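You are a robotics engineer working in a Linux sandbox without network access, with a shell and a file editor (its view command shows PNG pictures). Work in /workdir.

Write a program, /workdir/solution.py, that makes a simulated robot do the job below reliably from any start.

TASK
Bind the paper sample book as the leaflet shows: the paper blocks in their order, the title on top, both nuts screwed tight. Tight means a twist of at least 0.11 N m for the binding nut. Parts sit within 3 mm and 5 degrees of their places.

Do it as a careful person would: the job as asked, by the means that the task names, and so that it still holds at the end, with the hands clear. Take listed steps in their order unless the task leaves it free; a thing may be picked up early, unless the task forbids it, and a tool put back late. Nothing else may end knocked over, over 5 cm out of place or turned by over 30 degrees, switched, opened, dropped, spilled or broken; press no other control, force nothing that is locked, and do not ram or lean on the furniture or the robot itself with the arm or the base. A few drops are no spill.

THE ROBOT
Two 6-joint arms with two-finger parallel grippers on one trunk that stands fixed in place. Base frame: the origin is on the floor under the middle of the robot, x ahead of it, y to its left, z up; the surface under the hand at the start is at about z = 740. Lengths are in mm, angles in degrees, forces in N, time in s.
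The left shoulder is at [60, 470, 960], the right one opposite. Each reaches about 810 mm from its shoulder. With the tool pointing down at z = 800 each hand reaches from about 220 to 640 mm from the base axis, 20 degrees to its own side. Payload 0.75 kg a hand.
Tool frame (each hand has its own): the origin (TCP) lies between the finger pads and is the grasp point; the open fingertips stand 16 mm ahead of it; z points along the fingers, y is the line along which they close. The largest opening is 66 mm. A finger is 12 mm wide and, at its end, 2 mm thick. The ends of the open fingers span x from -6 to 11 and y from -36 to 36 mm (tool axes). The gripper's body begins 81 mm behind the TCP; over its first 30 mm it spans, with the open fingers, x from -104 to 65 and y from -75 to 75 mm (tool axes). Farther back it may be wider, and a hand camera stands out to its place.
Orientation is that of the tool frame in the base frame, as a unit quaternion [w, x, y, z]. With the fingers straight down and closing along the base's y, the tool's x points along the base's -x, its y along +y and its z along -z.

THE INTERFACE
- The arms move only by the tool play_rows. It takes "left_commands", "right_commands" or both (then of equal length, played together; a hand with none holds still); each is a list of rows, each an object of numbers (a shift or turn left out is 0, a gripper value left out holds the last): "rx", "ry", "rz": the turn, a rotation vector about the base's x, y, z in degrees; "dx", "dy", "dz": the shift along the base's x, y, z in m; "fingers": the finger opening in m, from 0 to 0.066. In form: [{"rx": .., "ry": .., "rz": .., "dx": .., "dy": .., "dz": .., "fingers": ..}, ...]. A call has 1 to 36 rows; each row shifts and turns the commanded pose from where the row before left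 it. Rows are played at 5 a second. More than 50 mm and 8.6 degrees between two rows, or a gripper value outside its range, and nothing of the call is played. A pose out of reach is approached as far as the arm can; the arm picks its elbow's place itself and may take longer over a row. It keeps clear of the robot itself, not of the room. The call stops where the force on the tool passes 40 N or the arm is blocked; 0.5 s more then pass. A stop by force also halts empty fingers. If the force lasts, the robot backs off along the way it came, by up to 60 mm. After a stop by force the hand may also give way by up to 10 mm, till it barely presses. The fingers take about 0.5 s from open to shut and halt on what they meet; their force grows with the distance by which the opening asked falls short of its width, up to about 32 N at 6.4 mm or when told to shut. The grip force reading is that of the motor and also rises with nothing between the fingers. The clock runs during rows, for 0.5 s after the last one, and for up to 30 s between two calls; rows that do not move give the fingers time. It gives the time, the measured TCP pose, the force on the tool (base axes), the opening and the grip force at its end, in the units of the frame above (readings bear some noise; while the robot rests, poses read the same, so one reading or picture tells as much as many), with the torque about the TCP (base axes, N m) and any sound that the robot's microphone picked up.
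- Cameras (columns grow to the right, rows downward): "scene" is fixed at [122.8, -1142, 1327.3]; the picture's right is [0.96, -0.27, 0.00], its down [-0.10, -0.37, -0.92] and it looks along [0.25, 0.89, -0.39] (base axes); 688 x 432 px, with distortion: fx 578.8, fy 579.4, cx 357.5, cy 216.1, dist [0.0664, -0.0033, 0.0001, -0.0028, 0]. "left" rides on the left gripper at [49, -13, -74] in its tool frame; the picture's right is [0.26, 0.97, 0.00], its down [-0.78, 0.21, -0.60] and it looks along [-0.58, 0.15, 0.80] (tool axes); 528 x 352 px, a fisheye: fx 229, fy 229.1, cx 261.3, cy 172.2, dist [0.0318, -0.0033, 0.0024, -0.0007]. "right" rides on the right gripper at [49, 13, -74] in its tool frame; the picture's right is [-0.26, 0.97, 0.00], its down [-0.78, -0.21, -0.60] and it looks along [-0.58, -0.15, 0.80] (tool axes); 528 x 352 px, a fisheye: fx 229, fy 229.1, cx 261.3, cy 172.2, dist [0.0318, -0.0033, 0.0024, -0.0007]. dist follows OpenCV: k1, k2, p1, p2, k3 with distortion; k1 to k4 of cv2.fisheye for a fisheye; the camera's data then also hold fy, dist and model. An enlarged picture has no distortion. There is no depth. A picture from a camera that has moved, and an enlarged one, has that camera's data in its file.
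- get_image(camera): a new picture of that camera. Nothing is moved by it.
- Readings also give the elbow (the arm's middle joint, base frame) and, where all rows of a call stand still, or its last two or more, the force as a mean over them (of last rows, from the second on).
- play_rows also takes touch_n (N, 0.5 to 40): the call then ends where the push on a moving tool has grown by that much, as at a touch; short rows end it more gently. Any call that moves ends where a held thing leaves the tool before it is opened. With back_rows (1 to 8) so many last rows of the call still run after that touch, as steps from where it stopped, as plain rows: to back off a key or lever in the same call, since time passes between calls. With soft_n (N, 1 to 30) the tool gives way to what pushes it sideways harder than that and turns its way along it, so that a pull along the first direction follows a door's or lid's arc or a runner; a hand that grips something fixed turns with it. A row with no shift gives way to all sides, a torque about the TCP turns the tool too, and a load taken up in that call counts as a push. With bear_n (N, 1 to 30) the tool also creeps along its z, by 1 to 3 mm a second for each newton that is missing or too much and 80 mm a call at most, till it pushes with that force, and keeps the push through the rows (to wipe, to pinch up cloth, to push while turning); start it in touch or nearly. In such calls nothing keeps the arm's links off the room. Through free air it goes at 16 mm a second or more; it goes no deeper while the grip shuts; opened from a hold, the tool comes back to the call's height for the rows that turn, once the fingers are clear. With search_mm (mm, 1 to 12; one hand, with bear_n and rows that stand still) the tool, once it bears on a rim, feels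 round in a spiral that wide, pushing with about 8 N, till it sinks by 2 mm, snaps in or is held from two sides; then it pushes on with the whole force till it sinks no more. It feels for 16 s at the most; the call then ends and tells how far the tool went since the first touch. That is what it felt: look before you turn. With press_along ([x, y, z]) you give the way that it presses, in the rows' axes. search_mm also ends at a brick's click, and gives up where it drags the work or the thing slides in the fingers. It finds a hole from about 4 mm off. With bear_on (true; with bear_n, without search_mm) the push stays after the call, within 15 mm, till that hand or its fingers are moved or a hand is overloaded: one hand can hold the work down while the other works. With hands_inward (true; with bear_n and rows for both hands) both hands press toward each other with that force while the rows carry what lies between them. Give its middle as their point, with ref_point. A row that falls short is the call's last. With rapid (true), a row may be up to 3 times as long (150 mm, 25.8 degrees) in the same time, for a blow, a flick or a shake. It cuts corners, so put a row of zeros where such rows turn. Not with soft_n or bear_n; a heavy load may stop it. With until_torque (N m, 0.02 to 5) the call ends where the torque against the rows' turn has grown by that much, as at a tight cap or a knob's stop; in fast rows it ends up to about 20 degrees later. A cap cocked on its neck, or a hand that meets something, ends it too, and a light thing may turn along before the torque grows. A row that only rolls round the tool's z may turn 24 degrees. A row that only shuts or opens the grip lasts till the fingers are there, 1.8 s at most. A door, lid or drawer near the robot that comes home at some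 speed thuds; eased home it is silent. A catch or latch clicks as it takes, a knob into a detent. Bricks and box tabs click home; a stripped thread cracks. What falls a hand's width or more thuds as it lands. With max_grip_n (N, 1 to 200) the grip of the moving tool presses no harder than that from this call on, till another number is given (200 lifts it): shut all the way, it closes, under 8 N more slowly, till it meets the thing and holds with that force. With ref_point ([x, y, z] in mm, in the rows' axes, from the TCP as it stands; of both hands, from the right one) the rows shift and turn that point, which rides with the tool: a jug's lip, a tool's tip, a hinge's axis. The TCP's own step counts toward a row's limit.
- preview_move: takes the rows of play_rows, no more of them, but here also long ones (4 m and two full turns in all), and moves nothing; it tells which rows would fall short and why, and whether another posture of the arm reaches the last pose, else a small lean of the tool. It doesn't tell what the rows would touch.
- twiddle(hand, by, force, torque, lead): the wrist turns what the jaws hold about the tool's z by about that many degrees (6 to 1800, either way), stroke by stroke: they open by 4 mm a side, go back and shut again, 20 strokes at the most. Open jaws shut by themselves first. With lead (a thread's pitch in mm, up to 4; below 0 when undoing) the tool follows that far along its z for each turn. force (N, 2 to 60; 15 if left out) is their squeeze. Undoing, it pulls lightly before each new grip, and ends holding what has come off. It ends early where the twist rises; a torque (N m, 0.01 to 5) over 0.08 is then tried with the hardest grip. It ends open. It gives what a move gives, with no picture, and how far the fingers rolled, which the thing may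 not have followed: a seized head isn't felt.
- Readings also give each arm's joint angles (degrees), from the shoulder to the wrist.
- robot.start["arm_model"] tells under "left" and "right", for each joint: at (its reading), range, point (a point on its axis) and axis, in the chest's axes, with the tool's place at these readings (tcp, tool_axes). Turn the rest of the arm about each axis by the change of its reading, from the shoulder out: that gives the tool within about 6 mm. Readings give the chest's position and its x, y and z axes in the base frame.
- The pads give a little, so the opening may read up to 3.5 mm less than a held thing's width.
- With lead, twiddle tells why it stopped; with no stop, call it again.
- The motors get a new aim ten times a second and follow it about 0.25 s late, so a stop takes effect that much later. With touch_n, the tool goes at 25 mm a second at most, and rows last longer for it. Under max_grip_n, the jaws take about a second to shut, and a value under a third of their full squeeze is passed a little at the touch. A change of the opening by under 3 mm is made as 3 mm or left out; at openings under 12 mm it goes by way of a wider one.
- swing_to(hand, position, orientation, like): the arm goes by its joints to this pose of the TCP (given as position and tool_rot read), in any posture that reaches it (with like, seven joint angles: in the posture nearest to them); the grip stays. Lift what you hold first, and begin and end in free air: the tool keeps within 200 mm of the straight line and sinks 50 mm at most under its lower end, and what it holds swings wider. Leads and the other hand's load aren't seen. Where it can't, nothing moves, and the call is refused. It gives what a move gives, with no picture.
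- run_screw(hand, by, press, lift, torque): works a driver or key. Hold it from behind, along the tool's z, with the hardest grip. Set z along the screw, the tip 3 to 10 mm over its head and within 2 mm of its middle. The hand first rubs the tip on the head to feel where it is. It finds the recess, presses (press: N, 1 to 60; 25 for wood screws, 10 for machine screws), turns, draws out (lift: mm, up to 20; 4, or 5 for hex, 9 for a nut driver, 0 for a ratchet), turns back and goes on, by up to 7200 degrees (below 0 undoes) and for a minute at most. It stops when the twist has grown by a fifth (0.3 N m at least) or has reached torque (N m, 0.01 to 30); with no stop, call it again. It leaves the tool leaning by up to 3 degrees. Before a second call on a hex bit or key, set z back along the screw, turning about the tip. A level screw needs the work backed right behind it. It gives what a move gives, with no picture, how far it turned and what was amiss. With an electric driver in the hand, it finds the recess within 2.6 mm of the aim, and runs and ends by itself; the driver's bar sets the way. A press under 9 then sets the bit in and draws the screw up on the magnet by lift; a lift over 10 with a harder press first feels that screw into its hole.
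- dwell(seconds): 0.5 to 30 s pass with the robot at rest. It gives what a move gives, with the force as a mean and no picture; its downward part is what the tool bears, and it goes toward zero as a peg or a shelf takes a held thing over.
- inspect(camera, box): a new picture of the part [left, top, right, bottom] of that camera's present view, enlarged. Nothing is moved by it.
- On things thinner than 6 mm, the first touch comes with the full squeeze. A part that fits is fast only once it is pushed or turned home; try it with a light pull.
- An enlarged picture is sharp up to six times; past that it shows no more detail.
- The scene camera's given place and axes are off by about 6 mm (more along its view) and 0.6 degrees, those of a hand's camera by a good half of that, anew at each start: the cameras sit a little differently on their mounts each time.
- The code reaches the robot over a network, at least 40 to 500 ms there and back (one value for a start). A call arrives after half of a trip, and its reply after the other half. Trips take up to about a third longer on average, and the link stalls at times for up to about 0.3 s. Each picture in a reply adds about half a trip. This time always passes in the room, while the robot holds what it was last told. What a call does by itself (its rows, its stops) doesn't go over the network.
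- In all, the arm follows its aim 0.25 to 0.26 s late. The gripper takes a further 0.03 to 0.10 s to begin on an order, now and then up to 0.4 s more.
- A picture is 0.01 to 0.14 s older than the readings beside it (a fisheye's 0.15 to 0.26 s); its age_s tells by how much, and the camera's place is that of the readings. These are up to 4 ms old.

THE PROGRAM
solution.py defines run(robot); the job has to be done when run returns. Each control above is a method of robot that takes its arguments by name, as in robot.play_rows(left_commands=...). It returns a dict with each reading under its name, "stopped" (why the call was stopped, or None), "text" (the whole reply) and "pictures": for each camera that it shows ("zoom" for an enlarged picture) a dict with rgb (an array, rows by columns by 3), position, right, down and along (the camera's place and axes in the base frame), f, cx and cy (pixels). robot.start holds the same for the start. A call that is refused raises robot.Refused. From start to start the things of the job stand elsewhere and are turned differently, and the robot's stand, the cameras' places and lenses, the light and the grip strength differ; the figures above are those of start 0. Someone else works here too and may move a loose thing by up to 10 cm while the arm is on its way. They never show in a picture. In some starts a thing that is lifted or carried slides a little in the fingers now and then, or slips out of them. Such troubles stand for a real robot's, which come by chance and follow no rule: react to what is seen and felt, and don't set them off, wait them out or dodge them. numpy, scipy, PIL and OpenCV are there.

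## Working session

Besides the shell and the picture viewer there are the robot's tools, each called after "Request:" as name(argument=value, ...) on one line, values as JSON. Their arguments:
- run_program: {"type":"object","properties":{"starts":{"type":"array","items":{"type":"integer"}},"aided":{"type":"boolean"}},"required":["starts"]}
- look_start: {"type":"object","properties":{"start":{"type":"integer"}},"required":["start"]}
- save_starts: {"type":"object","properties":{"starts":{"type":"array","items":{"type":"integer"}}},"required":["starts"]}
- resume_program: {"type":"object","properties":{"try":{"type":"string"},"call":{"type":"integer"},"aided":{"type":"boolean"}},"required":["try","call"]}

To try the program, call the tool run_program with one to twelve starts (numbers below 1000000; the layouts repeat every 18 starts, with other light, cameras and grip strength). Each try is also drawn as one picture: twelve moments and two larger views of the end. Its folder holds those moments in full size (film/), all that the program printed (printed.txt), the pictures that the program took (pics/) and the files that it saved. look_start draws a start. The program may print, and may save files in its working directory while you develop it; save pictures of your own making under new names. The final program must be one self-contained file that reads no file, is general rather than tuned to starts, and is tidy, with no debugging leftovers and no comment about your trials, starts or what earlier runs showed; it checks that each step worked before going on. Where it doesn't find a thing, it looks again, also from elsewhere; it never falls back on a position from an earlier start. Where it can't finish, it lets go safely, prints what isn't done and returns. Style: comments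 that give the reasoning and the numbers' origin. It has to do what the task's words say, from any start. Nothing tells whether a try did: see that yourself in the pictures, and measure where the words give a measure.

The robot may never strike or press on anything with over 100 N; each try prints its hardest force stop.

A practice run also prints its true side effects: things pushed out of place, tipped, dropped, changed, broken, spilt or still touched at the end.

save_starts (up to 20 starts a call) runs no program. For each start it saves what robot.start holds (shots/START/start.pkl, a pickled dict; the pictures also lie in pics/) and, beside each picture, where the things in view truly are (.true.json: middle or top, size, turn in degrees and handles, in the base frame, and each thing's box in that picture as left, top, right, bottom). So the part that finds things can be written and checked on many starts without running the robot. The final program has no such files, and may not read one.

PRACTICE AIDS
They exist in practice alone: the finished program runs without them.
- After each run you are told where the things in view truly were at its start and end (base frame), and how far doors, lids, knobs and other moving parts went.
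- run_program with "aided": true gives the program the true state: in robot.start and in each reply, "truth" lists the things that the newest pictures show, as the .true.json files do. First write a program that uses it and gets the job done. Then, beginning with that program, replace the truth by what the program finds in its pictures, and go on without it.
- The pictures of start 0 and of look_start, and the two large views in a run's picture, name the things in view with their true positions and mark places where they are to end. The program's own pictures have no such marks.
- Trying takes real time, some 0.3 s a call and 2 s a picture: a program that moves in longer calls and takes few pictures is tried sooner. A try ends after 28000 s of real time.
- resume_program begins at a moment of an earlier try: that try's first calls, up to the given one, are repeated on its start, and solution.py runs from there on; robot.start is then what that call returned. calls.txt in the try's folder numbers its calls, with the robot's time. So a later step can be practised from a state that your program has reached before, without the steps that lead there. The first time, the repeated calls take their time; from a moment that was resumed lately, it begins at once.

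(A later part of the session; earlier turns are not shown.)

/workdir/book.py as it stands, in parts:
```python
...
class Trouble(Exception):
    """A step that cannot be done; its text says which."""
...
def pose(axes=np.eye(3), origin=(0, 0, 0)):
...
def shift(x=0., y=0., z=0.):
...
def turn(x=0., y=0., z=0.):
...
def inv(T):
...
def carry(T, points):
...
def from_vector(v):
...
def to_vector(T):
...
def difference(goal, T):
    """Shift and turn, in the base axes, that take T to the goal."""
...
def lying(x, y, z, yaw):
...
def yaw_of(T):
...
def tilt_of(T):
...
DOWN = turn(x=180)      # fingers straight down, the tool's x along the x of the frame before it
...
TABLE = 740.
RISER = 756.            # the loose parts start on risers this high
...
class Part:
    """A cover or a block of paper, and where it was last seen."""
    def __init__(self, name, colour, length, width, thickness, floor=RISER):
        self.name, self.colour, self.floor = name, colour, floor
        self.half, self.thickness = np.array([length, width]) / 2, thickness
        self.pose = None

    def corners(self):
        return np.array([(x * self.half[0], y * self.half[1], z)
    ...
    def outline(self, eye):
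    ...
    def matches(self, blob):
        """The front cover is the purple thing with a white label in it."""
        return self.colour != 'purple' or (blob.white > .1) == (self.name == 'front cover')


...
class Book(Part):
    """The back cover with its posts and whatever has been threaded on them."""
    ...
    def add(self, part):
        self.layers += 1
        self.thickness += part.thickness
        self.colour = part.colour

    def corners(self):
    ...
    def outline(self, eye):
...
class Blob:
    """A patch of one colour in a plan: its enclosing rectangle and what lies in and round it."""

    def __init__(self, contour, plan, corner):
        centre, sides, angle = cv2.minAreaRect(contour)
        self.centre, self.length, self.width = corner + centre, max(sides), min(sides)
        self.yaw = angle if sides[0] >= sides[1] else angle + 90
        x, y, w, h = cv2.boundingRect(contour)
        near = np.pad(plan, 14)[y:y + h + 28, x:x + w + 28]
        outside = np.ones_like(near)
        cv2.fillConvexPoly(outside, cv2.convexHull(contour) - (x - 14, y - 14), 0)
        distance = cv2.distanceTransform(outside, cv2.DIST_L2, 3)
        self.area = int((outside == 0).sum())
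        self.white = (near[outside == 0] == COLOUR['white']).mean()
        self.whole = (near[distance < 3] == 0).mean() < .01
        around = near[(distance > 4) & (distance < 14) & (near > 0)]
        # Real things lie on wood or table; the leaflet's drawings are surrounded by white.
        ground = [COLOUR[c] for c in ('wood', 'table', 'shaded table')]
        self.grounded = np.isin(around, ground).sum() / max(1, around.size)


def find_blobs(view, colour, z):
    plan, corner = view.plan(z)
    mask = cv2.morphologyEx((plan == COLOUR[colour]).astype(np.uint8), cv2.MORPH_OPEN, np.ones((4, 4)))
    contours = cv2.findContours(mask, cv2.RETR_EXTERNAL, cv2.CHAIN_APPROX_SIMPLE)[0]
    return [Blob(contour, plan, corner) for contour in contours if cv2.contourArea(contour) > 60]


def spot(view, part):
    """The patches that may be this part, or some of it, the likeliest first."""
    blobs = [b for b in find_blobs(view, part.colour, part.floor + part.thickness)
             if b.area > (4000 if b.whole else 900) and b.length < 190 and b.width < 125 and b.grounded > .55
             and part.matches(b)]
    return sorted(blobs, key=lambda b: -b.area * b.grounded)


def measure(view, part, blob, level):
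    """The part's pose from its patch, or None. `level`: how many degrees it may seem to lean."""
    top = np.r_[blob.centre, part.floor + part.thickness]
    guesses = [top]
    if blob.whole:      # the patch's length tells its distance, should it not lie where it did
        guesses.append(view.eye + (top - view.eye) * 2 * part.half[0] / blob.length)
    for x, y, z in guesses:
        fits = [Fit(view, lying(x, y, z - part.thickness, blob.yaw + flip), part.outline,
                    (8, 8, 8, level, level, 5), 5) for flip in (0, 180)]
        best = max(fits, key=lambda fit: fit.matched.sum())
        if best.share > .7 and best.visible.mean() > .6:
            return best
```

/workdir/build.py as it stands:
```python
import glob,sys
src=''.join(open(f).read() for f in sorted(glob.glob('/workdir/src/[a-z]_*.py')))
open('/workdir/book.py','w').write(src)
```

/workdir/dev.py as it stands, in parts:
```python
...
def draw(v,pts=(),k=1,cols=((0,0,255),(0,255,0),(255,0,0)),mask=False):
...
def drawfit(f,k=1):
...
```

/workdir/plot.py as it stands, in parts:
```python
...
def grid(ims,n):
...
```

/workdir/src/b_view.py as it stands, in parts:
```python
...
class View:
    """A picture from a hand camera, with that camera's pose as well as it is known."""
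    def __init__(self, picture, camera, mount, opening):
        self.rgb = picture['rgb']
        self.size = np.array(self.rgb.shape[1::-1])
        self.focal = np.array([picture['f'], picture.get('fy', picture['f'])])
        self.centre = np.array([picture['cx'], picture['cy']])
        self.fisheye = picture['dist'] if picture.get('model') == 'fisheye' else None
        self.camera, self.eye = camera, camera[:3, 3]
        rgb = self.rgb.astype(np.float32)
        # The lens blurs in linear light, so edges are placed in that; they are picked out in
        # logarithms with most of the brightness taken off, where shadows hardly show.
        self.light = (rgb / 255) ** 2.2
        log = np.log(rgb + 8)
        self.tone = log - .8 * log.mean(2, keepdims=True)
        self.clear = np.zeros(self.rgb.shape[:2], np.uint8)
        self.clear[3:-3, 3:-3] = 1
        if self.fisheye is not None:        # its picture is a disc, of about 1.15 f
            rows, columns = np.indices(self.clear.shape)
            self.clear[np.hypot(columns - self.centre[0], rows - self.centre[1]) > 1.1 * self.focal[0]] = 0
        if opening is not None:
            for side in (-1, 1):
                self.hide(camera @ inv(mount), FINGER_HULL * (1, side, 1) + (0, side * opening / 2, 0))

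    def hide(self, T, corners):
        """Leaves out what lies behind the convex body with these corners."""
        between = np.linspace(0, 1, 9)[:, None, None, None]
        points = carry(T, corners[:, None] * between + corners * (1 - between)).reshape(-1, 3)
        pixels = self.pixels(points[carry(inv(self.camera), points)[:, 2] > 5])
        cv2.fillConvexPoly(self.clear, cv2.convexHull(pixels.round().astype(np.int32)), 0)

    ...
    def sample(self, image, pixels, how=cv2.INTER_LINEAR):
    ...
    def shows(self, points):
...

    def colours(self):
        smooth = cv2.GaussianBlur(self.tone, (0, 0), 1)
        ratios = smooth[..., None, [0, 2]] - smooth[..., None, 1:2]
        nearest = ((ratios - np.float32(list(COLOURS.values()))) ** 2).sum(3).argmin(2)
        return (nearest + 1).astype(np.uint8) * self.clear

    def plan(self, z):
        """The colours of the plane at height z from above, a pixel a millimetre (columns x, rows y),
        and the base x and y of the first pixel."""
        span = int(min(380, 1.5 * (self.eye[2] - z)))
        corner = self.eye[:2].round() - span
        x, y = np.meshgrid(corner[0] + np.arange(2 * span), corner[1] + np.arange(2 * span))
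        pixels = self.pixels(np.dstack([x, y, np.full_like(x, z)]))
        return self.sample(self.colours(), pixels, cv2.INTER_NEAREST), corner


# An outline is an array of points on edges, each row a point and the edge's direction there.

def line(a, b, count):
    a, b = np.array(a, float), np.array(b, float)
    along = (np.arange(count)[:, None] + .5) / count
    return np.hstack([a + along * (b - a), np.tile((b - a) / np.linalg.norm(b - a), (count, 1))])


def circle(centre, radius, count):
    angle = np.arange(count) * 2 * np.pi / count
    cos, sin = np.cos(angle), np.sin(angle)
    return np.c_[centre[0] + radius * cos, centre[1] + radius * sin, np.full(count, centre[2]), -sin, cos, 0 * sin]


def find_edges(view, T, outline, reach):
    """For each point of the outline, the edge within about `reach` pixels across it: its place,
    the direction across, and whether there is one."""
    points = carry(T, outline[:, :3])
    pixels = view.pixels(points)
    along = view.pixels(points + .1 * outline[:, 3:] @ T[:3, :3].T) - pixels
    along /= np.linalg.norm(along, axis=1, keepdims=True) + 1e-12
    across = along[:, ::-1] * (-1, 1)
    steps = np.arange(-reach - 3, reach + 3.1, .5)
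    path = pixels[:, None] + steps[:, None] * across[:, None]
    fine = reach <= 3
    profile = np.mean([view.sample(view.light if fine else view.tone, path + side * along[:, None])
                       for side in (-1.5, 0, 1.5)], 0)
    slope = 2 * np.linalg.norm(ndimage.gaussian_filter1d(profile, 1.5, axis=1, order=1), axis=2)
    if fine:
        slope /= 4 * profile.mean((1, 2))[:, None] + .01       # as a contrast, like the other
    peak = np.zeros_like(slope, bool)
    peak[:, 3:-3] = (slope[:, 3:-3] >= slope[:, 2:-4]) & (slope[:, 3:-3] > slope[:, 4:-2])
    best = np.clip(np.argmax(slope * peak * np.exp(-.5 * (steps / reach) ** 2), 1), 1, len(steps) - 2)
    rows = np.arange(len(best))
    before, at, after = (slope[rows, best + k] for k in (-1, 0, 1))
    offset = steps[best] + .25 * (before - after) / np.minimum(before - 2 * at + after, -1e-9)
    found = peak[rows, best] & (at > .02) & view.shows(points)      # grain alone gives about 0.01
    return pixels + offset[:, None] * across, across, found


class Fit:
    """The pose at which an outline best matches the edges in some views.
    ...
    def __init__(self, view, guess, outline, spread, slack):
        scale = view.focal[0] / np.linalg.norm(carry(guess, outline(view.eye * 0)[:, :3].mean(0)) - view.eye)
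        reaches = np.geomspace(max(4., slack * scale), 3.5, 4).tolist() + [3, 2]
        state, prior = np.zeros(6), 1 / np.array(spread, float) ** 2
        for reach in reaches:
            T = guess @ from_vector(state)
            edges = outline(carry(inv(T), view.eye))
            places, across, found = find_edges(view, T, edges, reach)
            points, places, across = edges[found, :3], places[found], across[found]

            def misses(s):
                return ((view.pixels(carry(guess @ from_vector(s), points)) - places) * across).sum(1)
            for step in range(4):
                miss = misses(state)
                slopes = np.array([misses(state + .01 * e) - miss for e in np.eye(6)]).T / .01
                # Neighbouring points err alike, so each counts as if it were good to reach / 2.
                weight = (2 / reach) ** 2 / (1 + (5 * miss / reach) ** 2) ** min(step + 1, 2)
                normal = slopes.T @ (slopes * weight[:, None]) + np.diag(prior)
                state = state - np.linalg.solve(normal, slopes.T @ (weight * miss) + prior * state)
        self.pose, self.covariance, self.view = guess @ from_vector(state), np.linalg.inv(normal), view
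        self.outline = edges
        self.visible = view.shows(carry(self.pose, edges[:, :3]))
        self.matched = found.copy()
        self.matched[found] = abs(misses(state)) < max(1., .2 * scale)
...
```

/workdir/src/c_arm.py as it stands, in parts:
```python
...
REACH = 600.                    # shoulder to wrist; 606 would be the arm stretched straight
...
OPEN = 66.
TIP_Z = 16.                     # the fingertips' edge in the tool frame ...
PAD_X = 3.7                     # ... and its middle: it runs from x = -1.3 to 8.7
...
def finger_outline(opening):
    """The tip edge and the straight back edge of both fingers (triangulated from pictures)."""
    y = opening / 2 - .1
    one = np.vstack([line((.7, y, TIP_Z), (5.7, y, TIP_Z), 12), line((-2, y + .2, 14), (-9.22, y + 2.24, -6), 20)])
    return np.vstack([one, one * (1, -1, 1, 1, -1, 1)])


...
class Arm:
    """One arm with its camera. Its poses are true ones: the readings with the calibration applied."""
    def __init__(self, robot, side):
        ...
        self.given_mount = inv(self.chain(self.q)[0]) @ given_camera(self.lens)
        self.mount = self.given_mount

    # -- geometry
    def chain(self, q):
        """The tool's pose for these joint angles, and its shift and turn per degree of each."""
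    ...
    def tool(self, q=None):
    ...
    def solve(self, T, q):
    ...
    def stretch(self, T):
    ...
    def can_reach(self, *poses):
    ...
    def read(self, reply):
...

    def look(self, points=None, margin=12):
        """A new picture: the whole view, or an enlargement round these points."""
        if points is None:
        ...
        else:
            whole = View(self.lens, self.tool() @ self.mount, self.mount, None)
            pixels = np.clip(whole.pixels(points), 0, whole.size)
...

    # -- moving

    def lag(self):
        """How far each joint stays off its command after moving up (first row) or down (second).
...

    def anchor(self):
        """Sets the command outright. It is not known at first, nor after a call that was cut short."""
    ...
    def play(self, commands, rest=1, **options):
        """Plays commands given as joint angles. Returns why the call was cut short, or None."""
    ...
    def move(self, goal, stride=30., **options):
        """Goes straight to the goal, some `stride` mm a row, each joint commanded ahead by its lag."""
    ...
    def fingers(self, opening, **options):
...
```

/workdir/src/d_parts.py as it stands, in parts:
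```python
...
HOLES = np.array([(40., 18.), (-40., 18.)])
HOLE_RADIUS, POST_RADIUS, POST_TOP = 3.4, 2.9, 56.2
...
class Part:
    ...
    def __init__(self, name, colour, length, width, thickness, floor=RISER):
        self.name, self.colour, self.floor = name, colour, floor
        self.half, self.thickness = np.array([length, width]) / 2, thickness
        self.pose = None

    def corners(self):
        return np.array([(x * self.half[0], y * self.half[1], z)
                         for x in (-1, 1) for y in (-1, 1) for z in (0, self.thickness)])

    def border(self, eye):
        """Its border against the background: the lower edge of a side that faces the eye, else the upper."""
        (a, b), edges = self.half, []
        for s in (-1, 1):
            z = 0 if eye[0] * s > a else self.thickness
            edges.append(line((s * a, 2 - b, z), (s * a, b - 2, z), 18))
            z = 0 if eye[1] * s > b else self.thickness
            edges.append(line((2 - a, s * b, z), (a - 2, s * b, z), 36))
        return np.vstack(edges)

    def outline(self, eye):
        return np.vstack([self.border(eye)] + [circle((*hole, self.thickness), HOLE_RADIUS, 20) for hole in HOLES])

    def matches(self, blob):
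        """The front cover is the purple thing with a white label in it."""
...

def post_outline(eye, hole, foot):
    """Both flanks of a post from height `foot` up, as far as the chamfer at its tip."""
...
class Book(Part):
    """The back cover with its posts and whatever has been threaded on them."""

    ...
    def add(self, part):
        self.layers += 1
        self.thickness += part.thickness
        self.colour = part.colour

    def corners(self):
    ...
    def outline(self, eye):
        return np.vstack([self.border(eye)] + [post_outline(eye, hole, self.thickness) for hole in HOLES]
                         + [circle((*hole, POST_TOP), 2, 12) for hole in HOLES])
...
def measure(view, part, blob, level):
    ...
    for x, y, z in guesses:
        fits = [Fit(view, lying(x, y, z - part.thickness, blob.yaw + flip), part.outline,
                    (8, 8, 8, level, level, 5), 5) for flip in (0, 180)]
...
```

```bash
cd /workdir && python - <<'E'
s=open('src/b_view.py').read()
s=s.replace('''        """The colours of the plane at height z from above, a pixel a millimetre (columns x, rows y),
        and the base x and y of the first pixel."""''','''        """The plane at height z from above, a pixel a millimetre (columns x, rows y): its colours,
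        its brightness, and the base x and y of the first pixel."""''')
s=s.replace("return self.sample(self.colours(), pixels, cv2.INTER_NEAREST), corner","return self.sample(self.colours, pixels, cv2.INTER_NEAREST), self.sample(self.rgb[..., 1], pixels), corner")
s=s.replace("    def colours(self):","    @cached_property\n    def colours(self):")
s=s.replace("        self.camera, self.eye = camera, camera[:3, 3]\n","        self.camera = camera\n")
s=s.replace("    def hide(self, T, corners):","    @property\n    def eye(self):\n        return self.camera[:3, 3]\n\n    def hide(self, T, corners):")
s=s.replace("outline(view.eye * 0)[:, :3].mean(0)","outline(carry(inv(guess), view.eye))[:, :3].mean(0)")
open('src/b_view.py','w').write(s)
s=open('src/a_geom.py').read()
open('src/a_geom.py','w').write("from functools import cached_property\nfrom itertools import product\n\n"+s)
s=open('src/d_parts.py').read()
s=s.replace("def __init__(self, contour, plan, corner):","def __init__(self, contour, plan, brightness, corner):")
s=s.replace("near = np.pad(plan, 14)[y:y + h + 28, x:x + w + 28]","near, bright = (np.pad(image, 14)[y:y + h + 28, x:x + w + 28] for image in (plan, brightness))")
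s=s.replace("""        around = near[(distance > 4) & (distance < 14) & (near > 0)]
""","""        around = (distance > 4) & (distance < 14) & (near > 0)
""").replace("""np.isin(around, ground).sum() / max(1, around.size)
""","""np.isin(near[around], ground).sum() / max(1, around.sum())
        self.contrast = bright[outside == 0].mean() * around.sum() / max(1, bright[around].sum())
""")
s=s.replace("plan, corner = view.plan(z)","plan, brightness, corner = view.plan(z)").replace("Blob(contour, plan, corner)","Blob(contour, plan, brightness, corner)")
s=s.replace('''        """The front cover is the purple thing with a white label in it."""
        return self.colour != 'purple' or (blob.white > .1) == (self.name == 'front cover')''','''        """Whether a patch of its colour may be this part, or some of it."""
        if self.colour == 'white' and blob.contrast < 1.15:     # the table, too, is grey in some lights
            return False
        if self.colour == 'purple' and (blob.white > .1) != (self.floor + self.thickness != TABLE + 3 or self.name != 'book'):
            return False
        return blob.area > (4000 if blob.whole else 900) and blob.length < 190 and blob.width < 125''')
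s=s.replace("(blob.white > .1) != (self.floor + self.thickness != TABLE + 3 or self.name != 'book')","(blob.white > .1) != self.titled")
s=s.replace("""        self.pose = None

    def corners""","""        self.titled = name == 'front cover'     # its white label tells it from the back cover
        self.pose = None

    def corners""").replace("        self.colour = part.colour\n","        self.colour, self.titled = part.colour, part.titled\n")
a=s.index("def spot(view, part):"); b=s.index("def measure(")
s=s[:a]+'''def spot(view, part):
    """The patches that may be this part, the likeliest first."""
    blobs = find_blobs(view, part.colour, part.floor + part.thickness)
    return sorted((b for b in blobs if b.grounded > .55 and part.matches(b)), key=lambda b: -b.area * b.grounded)


'''+s[b:]
s=s.replace("best.share > .7 and","best.share > .82 and")
open('src/d_parts.py','w').write(s)

s=open('src/c_arm.py').read()
s=s.replace('''    # -- moving
''','''    def calibrate_mount(self):
        """Where the camera truly sits on the hand (up to 7 mm from its given place), from the fingers."""
        for opening, slack in ((OPEN, 7), (OPEN, 2)):
            view = self.look(carry(self.tool(), finger_outline(OPEN)[:, :3]), 30)
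            view.clear[:] = 1
            fit = Fit(view, self.tool(), lambda eye: finger_outline(self.opening), (5, 5, 5, .3, .3, .3), slack)
            self.mount = inv(fit.pose) @ view.camera
        return fit

    def calibrate(self, sightings):
        """Fits the joints' offsets so that the parts seen lie level, at their heights, and at the
        same place in every view. Each sighting: a part, its Fit."""
        parts = list({part: None for part, fit in sightings})
        first = [next(fit.pose for p, fit in sightings if p is part) for part in parts]
        # What the joints do beyond this model is about 0.4 mm and 0.2 degrees.
        weights = [np.linalg.cholesky(np.linalg.inv(fit.covariance + np.diag([.16] * 3 + [.04] * 3))).T
                   for part, fit in sightings]
        mount = self.mount
        spread = np.r_[.01, [2.5] * 5, [.5] * 6, [.6] * 3, [.2] * 3, [50, 50, 1, 10] * len(parts)]

        def misses(values):
            self.offset, self.flex, self.mount = values[:6], values[6:12], mount @ from_vector(values[12:18])
            for part, T, (x, y, z, yaw) in zip(parts, first, values[18:].reshape(-1, 4)):
                part.pose = lying(T[0, 3] + x, T[1, 3] + y, part.floor + z, yaw_of(T) + yaw)
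            return np.concatenate([values / spread] + [
                weight @ to_vector(inv(part.pose) @ self.tool(fit.view.q) @ self.mount @ inv(fit.view.camera) @ fit.pose)
                for (part, fit), weight in zip(sightings, weights)])
        values = np.zeros(len(spread))
        for scale in (10, 2):       # a thing that was moved between two views must not count
            values = least_squares(misses, values, loss='cauchy', f_scale=scale, x_scale=spread, max_nfev=12).x
        return misses(values)[len(spread):].reshape(-1, 6)

    # -- moving
''')
s+='''
    def settle(self, goal, tolerance=.5):
        """Brings the fingertips within the tolerance of the goal, sideways. Only the wrist's joints
        do it: the others stick for a degree and more, so they are commanded to where they rest."""
        tip = shift(PAD_X, 0, TIP_Z)
        for attempt in range(8):
            miss = difference(goal @ tip, self.tool() @ tip)[[0, 1, 5]]
            if np.linalg.norm(miss * (1, 1, .7)) < tolerance:      # a degree is 0.7 mm at the holes
                return True
            command = self.command.copy()
            if attempt == 0:
                command[:3] = (self.q - self.lag().mean(0))[:3]
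            command[3:] += np.linalg.solve(self.chain(self.q)[1][[0, 1, 5], 3:], miss)
            if self.play([command]):
                break
        return False
'''
open('src/c_arm.py','w').write(s)
E
cat > src/e_bench.py <<'E'


# ---------------------------------------------------------------- finding things

TRAVEL = 835.       # fingertips this high clear the posts, with a part in the hand too
SURVEY = 275.       # a camera this high over a thing keeps the hand clear of the leaflet
STATIONS = [(400, 300), (530, 300), (400, 60), (280, 300), (620, 330), (530, 60), (280, 60), (450, 500)]


class Bench:
    """Both arms and what they know of the table."""

    def __init__(self, robot):
        self.robot = robot
        self.arms = [Arm(robot, side) for side in ('left', 'right')]
        self.busy = None
        self.book = Book()
        # In the order of the leaflet's steps.
        self.layers = [Part(colour + ' block', colour, 124.8, 57.8, 8)
                       for colour in ('blue', 'green', 'yellow', 'pink', 'white')]
        self.layers.append(Part('front cover', 'purple', 127, 60, 3))
        self.surveys = []
        for arm in self.arms:
            self.note(arm, View(arm.lens, arm.tool() @ arm.mount, arm.mount, arm.opening))

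    def note(self, arm, view):
        view.q = arm.q
        self.surveys.append((arm, view))
        return view

    def nearest_arm(self, point):
        return min(self.arms, key=lambda arm: np.linalg.norm(arm.shoulder[:2] - point[:2]))

    def park(self, arm):
        self.travel(arm, lying(280, 400 * arm.sign, 950, 180) @ DOWN)

    def go(self, arm, goal, **options):
        """Takes this arm to the goal, once the other one is out of its way."""
        if self.busy not in (None, arm):
            self.park(self.busy)
        self.busy = arm
        return self.travel(arm, goal, **options)

    def travel(self, arm, goal, height=TRAVEL):
        """Up, across and down: the fingertips cross at this height at least."""
        here = arm.tool()
        stops = [goal]
        if np.linalg.norm(goal[:2, 3] - here[:2, 3]) > 10 or abs(difference(goal, here)[3:]).max() > 10:
            rises = [height - carry(T, (0, 0, TIP_Z))[2] for T in (here, goal)]
            stops = [self.leaned(arm, shift(z=rise) @ T) for T, rise in zip((here, goal), rises) if rise > 3] + stops
        for stop in stops:
            stopped = arm.move(stop)
            if stopped:
                return stopped

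    @staticmethod
    def leaned(arm, T, pivot=None, most=45):
        """The pose, leaned toward the shoulder about the pivot as far as it takes to reach it."""
        pivot = T[:3, 3] if pivot is None else pivot
        x, y = (pivot - arm.shoulder)[:2] / np.linalg.norm((pivot - arm.shoulder)[:2])
        for angle in range(0, most + 1, 1):
            goal = shift(*pivot) @ turn(y * angle, -x * angle) @ shift(*-pivot) @ T
            if arm.stretch(goal) < REACH - 3:
                break
        return goal

    def overlook(self, arm, point, distance, yaw=None):
        """The pose from which the camera sees the point from that far, in the part of the picture
        that the fingers leave free: 10 degrees off the tool's z."""
        if yaw is None:
            yaw = np.degrees(np.arctan2(*(arm.shoulder - point)[1::-1]))
        aim = arm.mount[:3, 3] + distance * np.array([-.18, 0, 1])
        return self.leaned(arm, lying(*point, yaw) @ DOWN @ shift(*-aim), np.array(point, float))

    def survey(self, arm, x, y):
        goal = self.overlook(arm, np.array([x, y, RISER]), SURVEY)
        if arm.can_reach(goal):
            self.go(arm, goal)
            return self.note(arm, arm.look())

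    def search(self, thing, recognise, since=0):
        """Looks over the table till `recognise(view)` gives a result; it also gives the places that
        deserve a closer look. Pictures from number `since` on are tried first."""
        views, leads, followed = [view for arm, view in self.surveys[since:]], [], []
        if thing.pose is not None:
            leads.append(thing.pose[:2, 3])
        stations = [np.array([x, y * arm.sign]) for arm in sorted(self.arms, key=lambda a: a is not self.busy)
                    for x, y in STATIONS]
        while views or leads or stations:
            if views:
                result, places = recognise(views.pop())
                if result is not None:
                    return result
                leads += [p for p in places if p[0] > 150 and np.linalg.norm(p - self.nearest_arm(p).shoulder[:2]) < 780]
                continue
            place = leads.pop(0) if leads else stations.pop(0)
            if all(np.linalg.norm(place - done) > 30 for done in followed):
                followed.append(place)
                view = self.survey(self.nearest_arm(place), *place)
                views += [view] if view else []
        raise Trouble(f'the {thing.name} is nowhere to be seen')

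    def find(self, part, since=0, level=4):
        def recognise(view):
            blobs = spot(view, part)[:2]
            fits = [measure(view, part, blob, level) for blob in blobs]
            fits = [fit for fit in fits if fit and fit.share > .88 and fit.visible.mean() > .8]
            return fits[0].pose if fits else None, [blob.centre for blob in blobs]
        part.pose = self.search(part, recognise, since)

    def sight(self, arm, part, level=1):
        """Measures the part in an enlarged picture from where the hand is. None if it isn't there."""
        view = arm.look(carry(part.pose, part.corners() * (1.2, 1.5, 1)))
        for blob in spot(view, part)[:2]:
            fit = measure(view, part, blob, level)
            if fit:
                part.pose = fit.pose
                return fit

    def calibrate(self, arm):
        """The readings are degrees off the true angles; the parts near this arm serve as its target."""
        parts = sorted(self.layers, key=lambda part: np.linalg.norm(part.pose[:3, 3] - arm.shoulder))[:3]
        visits = [(part, 190, 180) for part in parts] + [(part, 245, -90 * arm.sign) for part in parts[::-1]]
        visits += [(parts[1], 245, 90 * arm.sign)]
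        sightings = []
        for part, distance, yaw in visits:
            goal = self.overlook(arm, part.pose[:3, 3], distance, yaw)
            self.go(arm, goal)
            if not sightings:
                self.mount_fit = arm.calibrate_mount()
            fit = self.sight(arm, part, 5)
            sightings += [(part, fit)] if fit else []
        if len(sightings) < 4:
            raise Trouble(f'the {arm.side} camera cannot be calibrated')
        self.sightings = sightings
        return arm.calibrate(sightings)
E
python build.py; cat > dbg.py <<'E'
import pickle,sys,importlib
sys.path.insert(0,'/workdir')
import book; importlib.reload(book)
from book import *
np.set_printoptions(precision=2,suppress=True,linewidth=200)
LOG=[]
_look=Arm.look
def look(self,*a,**k):
    v=_look(self,*a,**k)
    LOG.append(dict(side=self.side,q=v.q,pic=v.picture,opening=self.opening,camera=v.camera,mount=self.mount,tag=TAG[0],t=self.reply['t'])); return v
TAG=['']
Arm.look=look
def save(b,name):
    rs=(b.robot,b.surveys); b.robot=None; sv=[(a,v.picture if hasattr(v,'picture') else a.lens,v.q,66) for a,v in b.surveys]; b.surveys=sv
    for a in b.arms: a.robot=None
    ex={k:b.__dict__.pop(k) for k in('mount_fit','sightings') if k in b.__dict__}
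    pickle.dump(b,open(name+'.pkl','wb'))
    b.robot,b.surveys=rs
    for a in b.arms: a.robot=b.robot
def load(robot,path):
    b=pickle.load(open(path,'rb')); b.robot=robot; sv=b.surveys; b.surveys=[]
    for a in b.arms: a.robot=robot
    for a,p,q,o in sv:
        v=View(p,a.tool(q)@a.mount,a.mount,o); v.q=q; v.picture=p; b.surveys.append((a,v))
    return b
def dump(**k): pickle.dump(dict(log=LOG,**k),open('log.pkl','wb'))
E
cat > solution.py <<'E'
import sys; sys.path.insert(0,'/workdir')
from dbg import *
def run(robot):
  try:
    b=Bench(robot)
    for a in b.arms: a.anchor(); b.park(a)
    for p in b.layers+[b.book]: b.find(p)
    print('surveys',len(b.surveys))
    for a in b.arms:
        r=b.calibrate(a); print(a.side,len(r),'mf %.2f'%b.mount_fit.share,'off',a.offset[1:],'flex',a.flex[1:5],'mount',to_vector(inv(a.given_mount)@a.mount),'res',abs(r).max(0))
    print([(p.name[:2],*np.round([*p.pose[:3,3],yaw_of(p.pose)]).astype(int).tolist()) for p in b.layers])
    robot.dwell(seconds=.5); save(b,'cal')
  finally: dump(start=robot.start)
E
```

```text
(no output)
```

Request:
run_program(starts=[4,11])

```text
start 4: the program ran to its end; ended at 92 s after 48 calls; force stops 0; side effects: none; picture: runs/010_start4/film.png
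truly, at the start (base frame, mm): back cover middle [412.0, 30.0, 768.0], turned -102.0 degrees; blue paper block middle [399.0, -279.0, 760.0], turned -90.0 degrees; green paper block middle [305.0, 299.0, 760.0], turned -84.0 degrees; yellow paper block middle [494.0, 320.0, 760.0], turned -87.0 degrees; pink paper block middle [304.0, -281.0, 760.0], turned -90.0 degrees; white paper block middle [399.0, 309.0, 760.0], turned -84.0 degrees; front cover middle [494.0, -277.0, 757.0], turned -92.0 degrees; binding nut middle [479.0, 193.0, 753.0], turned 4.0 degrees; binding nut middle [330.0, -154.0, 753.0], turned 28.0 degrees; cover board middle [389.0, -269.0, 748.0], turned -89.0 degrees; paper board middle [390.0, 298.0, 748.0], turned -84.0 degrees; sample book leaflet middle [701.0, -46.0, 873.0], turned -82.0 degrees
truly, at the end (base frame, mm): back cover middle [412.0, 30.0, 768.0], turned -102.0 degrees; blue paper block middle [399.0, -279.0, 760.0], turned -90.0 degrees; green paper block middle [305.0, 299.0, 760.0], turned -84.0 degrees; yellow paper block middle [494.0, 320.0, 760.0], turned -87.0 degrees; pink paper block middle [304.0, -281.0, 760.0], turned -90.0 degrees; white paper block middle [399.0, 309.0, 760.0], turned -84.0 degrees; front cover middle [494.0, -277.0, 757.0], turned -92.0 degrees; binding nut middle [479.0, 193.0, 753.0], turned 4.0 degrees; binding nut middle [330.0, -154.0, 753.0], turned 28.0 degrees; cover board middle [389.0, -269.0, 748.0], turned -89.0 degrees; paper board middle [390.0, 298.0, 748.0], turned -84.0 degrees; sample book leaflet middle [701.0, -46.0, 873.0], turned -82.0 degrees
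surveys 5
left 7 mf 1.00 off [-0.52  0.68 -2.14 -0.71 -1.15] flex [ 0.06  0.12  0.01 -0.01] mount [-1.94  1.95 -1.61 -0.44 -0.12 -0.21] res [0.42 0.45 1.04 2.7  1.46 0.31]
right 6 mf 1.00 off [ 0.24  0.07 -3.78 -1.48 -1.65] flex [-0.13 -0.16  0.01 -0.01] mount [ 1.78 -2.94  1.91  0.08 -0.07 -0.13] res [0.76 0.34 0.32 2.38 0.7  0.16]
[('bl', 408, -289, 756, -90), ('gr', 305, 305, 756, -88), ('ye', 494, 327, 756, -91), ('pi', 312, -289, 756, -90), ('wh', 399, 316, 756, -88), ('fr', 503, -289, 756, -92)]

start 11: the program ran to its end; ended at 121 s after 65 calls; force stops 0; side effects: none; picture: runs/010_start11/film.png
truly, at the start (base frame, mm): back cover middle [544.0, 170.0, 768.0], turned 121.0 degrees; blue paper block middle [547.0, -208.0, 760.0], turned -86.0 degrees; green paper block middle [432.0, 447.0, 760.0], turned -91.0 degrees; yellow paper block middle [622.0, 446.0, 760.0], turned -94.0 degrees; pink paper block middle [452.0, -217.0, 760.0], turned -86.0 degrees; white paper block middle [527.0, 446.0, 760.0], turned -90.0 degrees; front cover middle [642.0, -199.0, 757.0], turned -88.0 degrees; binding nut middle [638.0, 325.0, 753.0], turned -2.0 degrees; binding nut middle [544.0, -91.0, 753.0], turned 151.0 degrees; paper board middle [517.0, 436.0, 748.0], turned -90.0 degrees; cover board middle [536.0, -199.0, 748.0], turned -85.0 degrees
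truly, at the end (base frame, mm): back cover middle [544.0, 170.0, 768.0], turned 121.0 degrees; blue paper block middle [547.0, -208.0, 760.0], turned -86.0 degrees; green paper block middle [432.0, 447.0, 760.0], turned -91.0 degrees; yellow paper block middle [622.0, 446.0, 760.0], turned -94.0 degrees; pink paper block middle [452.0, -217.0, 760.0], turned -86.0 degrees; white paper block middle [527.0, 446.0, 760.0], turned -90.0 degrees; front cover middle [642.0, -199.0, 757.0], turned -88.0 degrees; binding nut middle [638.0, 325.0, 753.0], turned -2.0 degrees; binding nut middle [544.0, -91.0, 753.0], turned 151.0 degrees; cover board middle [536.0, -199.0, 748.0], turned -85.0 degrees; paper board middle [517.0, 436.0, 748.0], turned -90.0 degrees; sample book leaflet middle [845.0, 17.0, 873.0], turned -95.0 degrees
surveys 8
left 6 mf 1.00 off [ 0.15 -0.18 -2.23  1.1  -0.58] flex [-0.02  0.05 -0.02 -0.  ] mount [-0.98 -1.2   0.88 -0.33  0.05  0.26] res [0.47 0.32 0.74 0.53 1.15 0.18]
right 4 mf 1.00 off [ 0.74 -0.31 -4.67 -1.38  0.32] flex [-0.31 -0.12  0.   -0.19] mount [ 2.76 -1.78 -0.27 -0.25  0.27  0.36] res [0.1  0.09 0.28 0.99 0.87 0.34]
[('bl', 559, -223, 757, -88), ('gr', 430, 453, 756, -90), ('ye', 619, 454, 756, -93), ('pi', 465, -229, 756, -88), ('wh', 524, 454, 756, -90), ('fr', 653, -217, 755, -90)]
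```

```bash
cd /workdir && cat > d4.py <<'E'
from dev import *
D=pickle.load(open('runs/010_start11/log.pkl','rb')); L=[l for l in D['log'] if l['side']=='right' and 'model' not in l['pic']]
ims=[]
for l in L[1:]:
    v=View(l['pic'],l['camera'],l['mount'],l['opening']); ims.append(cv2.resize(draw(v,mask=True),None,fx=.6,fy=.6)); print(v.size,v.focal[0],l['q'])
cv2.imwrite('view/a.png',grid([np.pad(i,((0,317-i.shape[0]),(0,317-i.shape[1]),(0,0))) for i in ims],4))
E
OMP_NUM_THREADS=1 timeout 100 python d4.py
```

```text
[528 528] 475.2 [31.67 26.92 88.    0.4  64.71 31.41]
[528 528] 396.7 [31.66 26.92 88.01  0.4  64.71 31.41]
[528 528] 475.2 [26.76 45.21 55.79  0.18 79.04 26.69]
[528 528] 475.2 [26.76 45.24 55.75  0.18 79.05 26.68]
[528 528] 392.2 [26.76 45.24 55.75  0.18 79.05 26.68]
[528 528] 475.2 [23.35 57.29 33.7   0.66 79.18 23.02]
[528 528] 475.2 [23.34 57.28 33.7   0.66 79.18 23.03]
[528 528] 401.0 [23.34 57.28 33.7   0.66 79.18 23.03]
[528 528] 475.2 [ 25.81  51.22  33.73  -0.22  87.54 115.81]
[528 528] 475.2 [ 25.8   51.24  33.52  -0.22  87.69 115.79]
[528 528] 622.7 [ 25.8   51.13  33.85  -0.21  87.58 115.8 ]
[528 528] 615.1 [ 29.72  37.6   58.71   0.17  83.66 119.52]
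[528 528] 621.5 [ 35.02  19.08  89.08   0.02  71.69 124.72]
[528 528] 619.1 [ 29.2   48.27  39.49  -0.08  92.24 -60.72]
```

View /workdir/view/a.png

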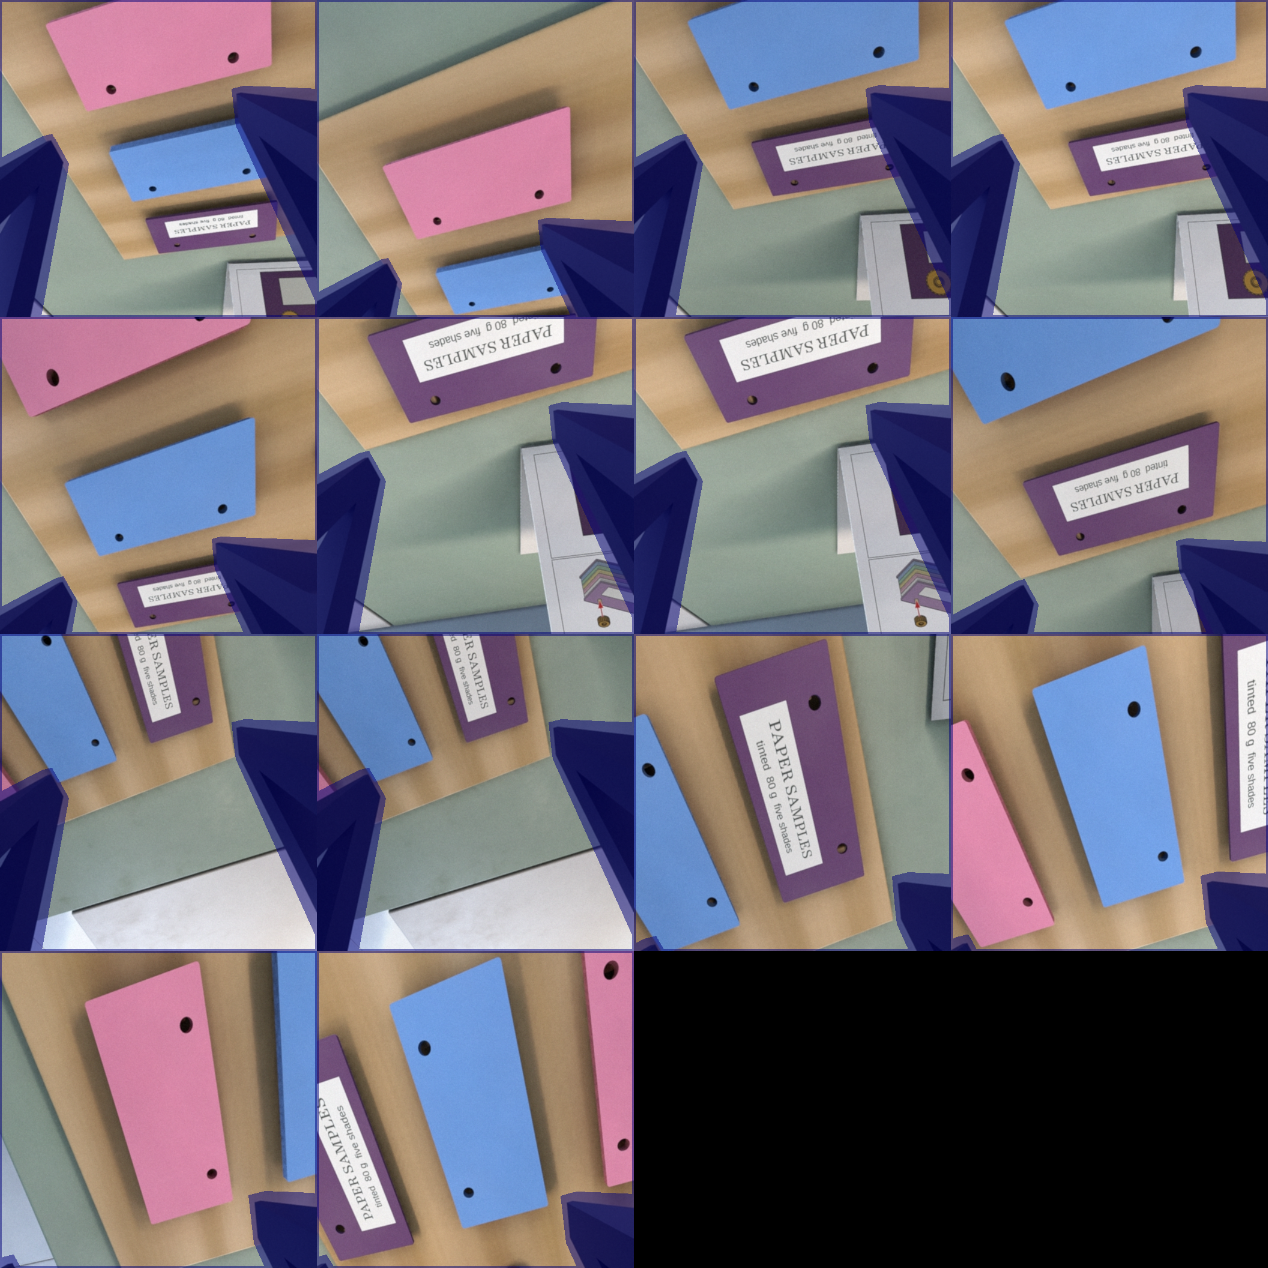

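```bash
cd /workdir && cat > d4.py <<'E'
from dev import *
D=pickle.load(open('runs/010_start11/log.pkl','rb')); L=[l for l in D['log'] if l['side']=='right' and 'model' not in l['pic']]
P={c:Part(c,c,124.8,57.8,8) for c in('pink','blue')}; P['f']=Part('front cover','purple',127,60,3)
ims=[]
for i,c in ((2,'pink'),(5,'blue'),(8,'f'),(11,'f'),(12,'blue'),(13,'pink'),(14,'blue')):
    l=L[i]; v=View(l['pic'],l['camera'],l['mount'],l['opening']); p=P[c]
    B=find_blobs(v,p.colour,p.floor+p.thickness); b=max(B,key=lambda b:b.area)
    print(c,'%.0f %.0f'%(b.length,b.width),b.area,b.whole,'%.2f'%b.grounded,len(spot(v,p)),end=' ')
    fs=[Fit(v,lying(*b.centre,756,b.yaw+fl),p.outline,(8,8,8,5,5,5),5) for fl in(0,180)]
    f=max(fs,key=lambda f:f.share); print([round(f.share,2) for f in fs],f.pose[:3,3],tilt_of(f.pose))
    if f.share<.9: ims.append(drawfit(f))
cv2.imwrite('view/a.png',grid(ims,3))
E
OMP_NUM_THREADS=1 timeout 100 python d4.py
```

```text
pink 126 59 7468 True 0.99 1 [np.float64(0.49), np.float64(0.76)] [ 444.01 -214.69  757.31] 4.67302345955581
blue 125 58 7271 True 0.86 1 [np.float64(0.49), np.float64(0.76)] [ 539.64 -205.13  757.38] 4.807614928663106
f 128 60 7597 True 0.96 1 [np.float64(0.51), np.float64(0.79)] [ 635.43 -197.86  756.04] 5.001129160672052
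f 124 59 7377 True 0.96 1 [np.float64(0.72), np.float64(0.97)] [ 629.42 -194.19  752.42] 4.999218271469645
blue 123 58 7078 True 0.83 1 [np.float64(0.73), np.float64(1.0)] [ 533.99 -202.68  755.45] 4.987577458928007
pink 124 58 7228 True 0.96 1 [np.float64(0.73), np.float64(1.0)] [ 438.16 -212.46  754.94] 4.653224592152446
blue 126 58 7336 True 0.91 1 [np.float64(0.73), np.float64(1.0)] [ 535.93 -201.36  756.64] 4.828898669725265
```

View /workdir/view/a.png

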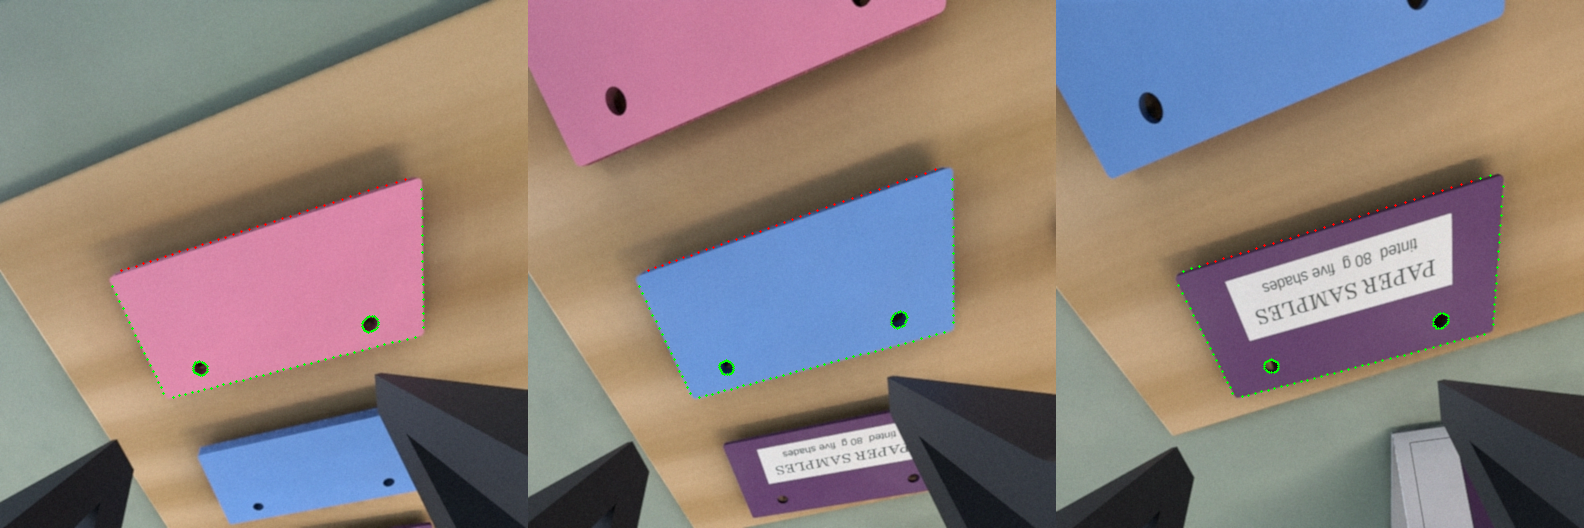

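```bash
cd /workdir && python - <<'E'
s=open('src/b_view.py').read()
s=s.replace("""# An outline is an array of points on edges, each row a point and the edge's direction there.

def line(a, b, count):""","""# An outline is an array with a row for each point on an edge: the point, the edge's direction, and
# how far above it a second edge runs that may show instead (the top of a side seen at a slant).

def line(a, b, count, rise=0):""")
s=s.replace("np.tile((b - a) / np.linalg.norm(b - a), (count, 1))])","np.tile([*(b - a) / np.linalg.norm(b - a), rise], (count, 1))])")
s=s.replace("""    cos, sin = np.cos(angle), np.sin(angle)
    return np.c_[centre[0] + radius * cos, centre[1] + radius * sin, np.full(count, centre[2]), -sin, cos, 0 * sin]""","""    cos, sin, zero = np.cos(angle), np.sin(angle), np.zeros(count)
    return np.c_[centre + radius * np.c_[cos, sin, zero], -sin, cos, zero, zero]""")
s=s.replace("outline[:, 3:] @ T","outline[:, 3:6] @ T")
s=s.replace('''its place,
    the direction across, and whether there is one."""''','''its place,
    the direction across, and how many pixels off it is (infinite if there is none)."""''')
s=s.replace("return pixels + offset[:, None] * across, across, found","return pixels + offset[:, None] * across, across, np.where(found, abs(offset), np.inf)")
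s=s.replace("""            places, across, found = find_edges(view, T, edges, reach)
""","""            places, across, off = find_edges(view, T, edges, reach)
            if reach <= 3 and edges[:, 6].any():
                upper = edges.copy()
                upper[:, 2] += edges[:, 6]
                other = find_edges(view, T, upper, reach)
                nearer = other[2] < off
                for ours, theirs in zip((edges, places, across, off), (upper, *other)):
                    ours[nearer] = theirs[nearer]
            found = np.isfinite(off)
""")
open('src/b_view.py','w').write(s)

s=open('src/d_parts.py').read()
a=s.index("    def corners(self):"); b=s.index("    def matches(")
s=s[:a]+'''    def corners(self):
        return np.array([(x * self.half[0], y * self.half[1], z) for x, y, z in product((-1, 1), (-1, 1), (0, self.top))])

    def border(self, eye):
        """Where its colour ends: at the lower edge of a side that faces the eye, else at the upper."""
        edges = []
        for axis, sign in product((0, 1), (-1, 1)):
            rise = self.thickness if eye[axis] * sign > self.half[axis] else 0
            a, b = np.r_[self.half - 2, self.top - rise], np.r_[2 - self.half, self.top - rise]
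            a[axis] = b[axis] = sign * self.half[axis]
            edges.append(line(a, b, 36 if axis else 18, rise))
        return np.vstack(edges)

    def outline(self, eye):
        return np.vstack([self.border(eye)] + [circle((*hole, self.top), HOLE_RADIUS, 20) for hole in HOLES])

'''+s[b:]
s=s.replace("self.half, self.thickness = np.array([length, width]) / 2, thickness","self.half, self.thickness, self.top = np.array([length, width]) / 2, thickness, thickness")
s=s.replace("""        self.thickness += part.thickness
        self.colour, self.titled = part.colour, part.titled
""","""        self.top += part.thickness
        self.colour, self.titled, self.half, self.thickness = part.colour, part.titled, part.half, part.thickness
""").replace("post_outline(eye, hole, self.thickness)","post_outline(eye, hole, self.top)").replace("part.floor + part.thickness","part.floor + part.top").replace("z - part.thickness, blob.yaw","z - part.top, blob.yaw")
s=s.replace("The back cover with its posts and whatever has been threaded on them.","The back cover with its posts, known by the topmost of the layers threaded on them.")
open('src/d_parts.py','w').write(s)

s=open('src/c_arm.py').read()
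s=s.replace("one * (1, -1, 1, 1, -1, 1)]","one * (1, -1, 1, 1, -1, 1, 1)]")
a=s.index("    def calibrate_mount(self):"); b=s.index("    # -- moving")
s=s[:a]+'''    def calibrate_mount(self):
        """Finds where the camera truly sits (up to 7 mm from its given place) from the open fingers."""
        view = self.look(carry(self.tool(), finger_outline(OPEN)[:, :3]), 30)
        view.clear[:] = 1
        view.tone = np.log(np.minimum(view.rgb, 90) + np.float32(8))       # leaves the black fingers' edges
        fit = Fit(view, self.tool(), lambda eye: finger_outline(self.opening), (5, 5, 5, .3, .3, .3), 7)
        if fit.share > .85:
            self.mount, self.mount_covariance = inv(fit.pose) @ view.camera, fit.covariance
        return fit.share > .85

    def calibrate(self, sightings):
        """Fits the joints' offsets so that the parts lie level, at their heights, and at the same
        place in every view. Each sighting is a part and its Fit."""
        def weight(covariance, shift_error, turn_error):
            floor = np.diag(np.repeat([shift_error, turn_error], 3) ** 2)
            return np.linalg.cholesky(np.linalg.inv(covariance + floor)).T
        weights = [weight(fit.covariance, .4, .2) for part, fit in sightings]      # the joints' play
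        parts, mount = {part: fit.pose for part, fit in sightings}, self.mount
        prior = np.diag(1 / np.r_[.01, [2.5] * 5, [.5] * 6, [1] * 6, [50, 50, 1, 10] * len(parts)])
        prior[12:18, 12:18] = weight(self.mount_covariance, .1, .01)

        def misses(values):
            self.offset, self.flex, self.mount = values[:6], values[6:12], inv(from_vector(values[12:18])) @ mount
            for (part, T), (x, y, z, yaw) in zip(parts.items(), values[18:].reshape(-1, 4)):
                part.pose = lying(T[0, 3] + x, T[1, 3] + y, part.floor + z, yaw_of(T) + yaw)
            return np.concatenate([prior @ values] + [
                w @ to_vector(inv(part.pose) @ self.tool(fit.view.q) @ self.mount @ inv(fit.view.camera) @ fit.pose)
                for (part, fit), w in zip(sightings, weights)])
        values = np.zeros(len(prior))
        for scale in (10, 2):       # a part that someone moved between two views must not count
            values = least_squares(misses, values, loss='cauchy', f_scale=scale, max_nfev=15).x
        return misses(values)[len(prior):].reshape(-1, 6)

'''+s[b:]
s=s.replace("        self.mount = self.given_mount\n","        self.mount, self.mount_covariance = self.given_mount, None\n")
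s=s.replace('''    def look(self, points=None, margin=12):''','''    def preview(self):
        """A stand-in for the picture that the camera would take now, to tell where things would show."""
        return View(self.lens, self.tool() @ self.mount, self.mount, self.opening)

    def look(self, points=None, margin=12):''').replace("whole = View(self.lens, self.tool() @ self.mount, self.mount, None)","whole = self.preview()")
open('src/c_arm.py','w').write(s)
s=open('src/b_view.py').read()
s=s.replace("""        if opening is not None:
            for side in (-1, 1):
                self.hide(""","""        for side in (-1, 1):
            self.hide(""")
open('src/b_view.py','w').write(s)

s=open('src/e_bench.py').read()
s=s.replace("self.note(arm, View(arm.lens, arm.tool() @ arm.mount, arm.mount, arm.opening))","self.note(arm, arm.preview())")
a=s.index("        visits = [(part, 190")
s=s[:a]+'''        parts.sort(key=lambda part: part.pose[0, 3])
        # Three rolls of the hand, and the same parts from places well apart.
        visits = [(parts[0], 190, 180), (parts[2], 190, 180), (parts[2], 245, -90), (parts[0], 245, -90), (parts[1], 245, 90)]
        sightings = []
        for target, distance, yaw in visits:
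            self.go(arm, self.overlook(arm, target.pose[:3, 3], distance, yaw * arm.sign))
            if arm.mount_covariance is None:
                arm.calibrate_mount()
            for part in parts:
                if part is target or arm.preview().shows(carry(part.pose, part.corners() * (.8, .8, 1))).mean() > .7:
                    fit = self.sight(arm, part, 5)
                    sightings += [(part, fit)] if fit else []
        if len(sightings) < 5 or arm.mount_covariance is None:
            raise Trouble(f'the {arm.side} camera cannot be calibrated')
        misses = arm.calibrate(sightings)
        for owner, view in self.surveys:
            view.camera = owner.tool(view.q) @ owner.mount
        return misses
'''
open('src/e_bench.py','w').write(s)
E
python build.py; cat > solution.py <<'E'
import sys; sys.path.insert(0,'/workdir')
from dbg import *
def run(robot):
  try:
    b=Bench(robot)
    for a in b.arms: a.anchor(); b.park(a)
    for p in b.layers+[b.book]: b.find(p)
    for a in b.arms:
        r=b.calibrate(a); print(a.side,len(r),'off',a.offset[1:],'flex',a.flex[1:5],'mount',to_vector(inv(a.given_mount)@a.mount),'res',abs(r).max(0))
    print([(p.name[:2],*np.round([*p.pose[:3,3],yaw_of(p.pose)]).astype(int).tolist()) for p in b.layers])
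    robot.dwell(seconds=.5); save(b,'cal')
  finally: dump(start=robot.start)
E
```

```text
(no output)
```

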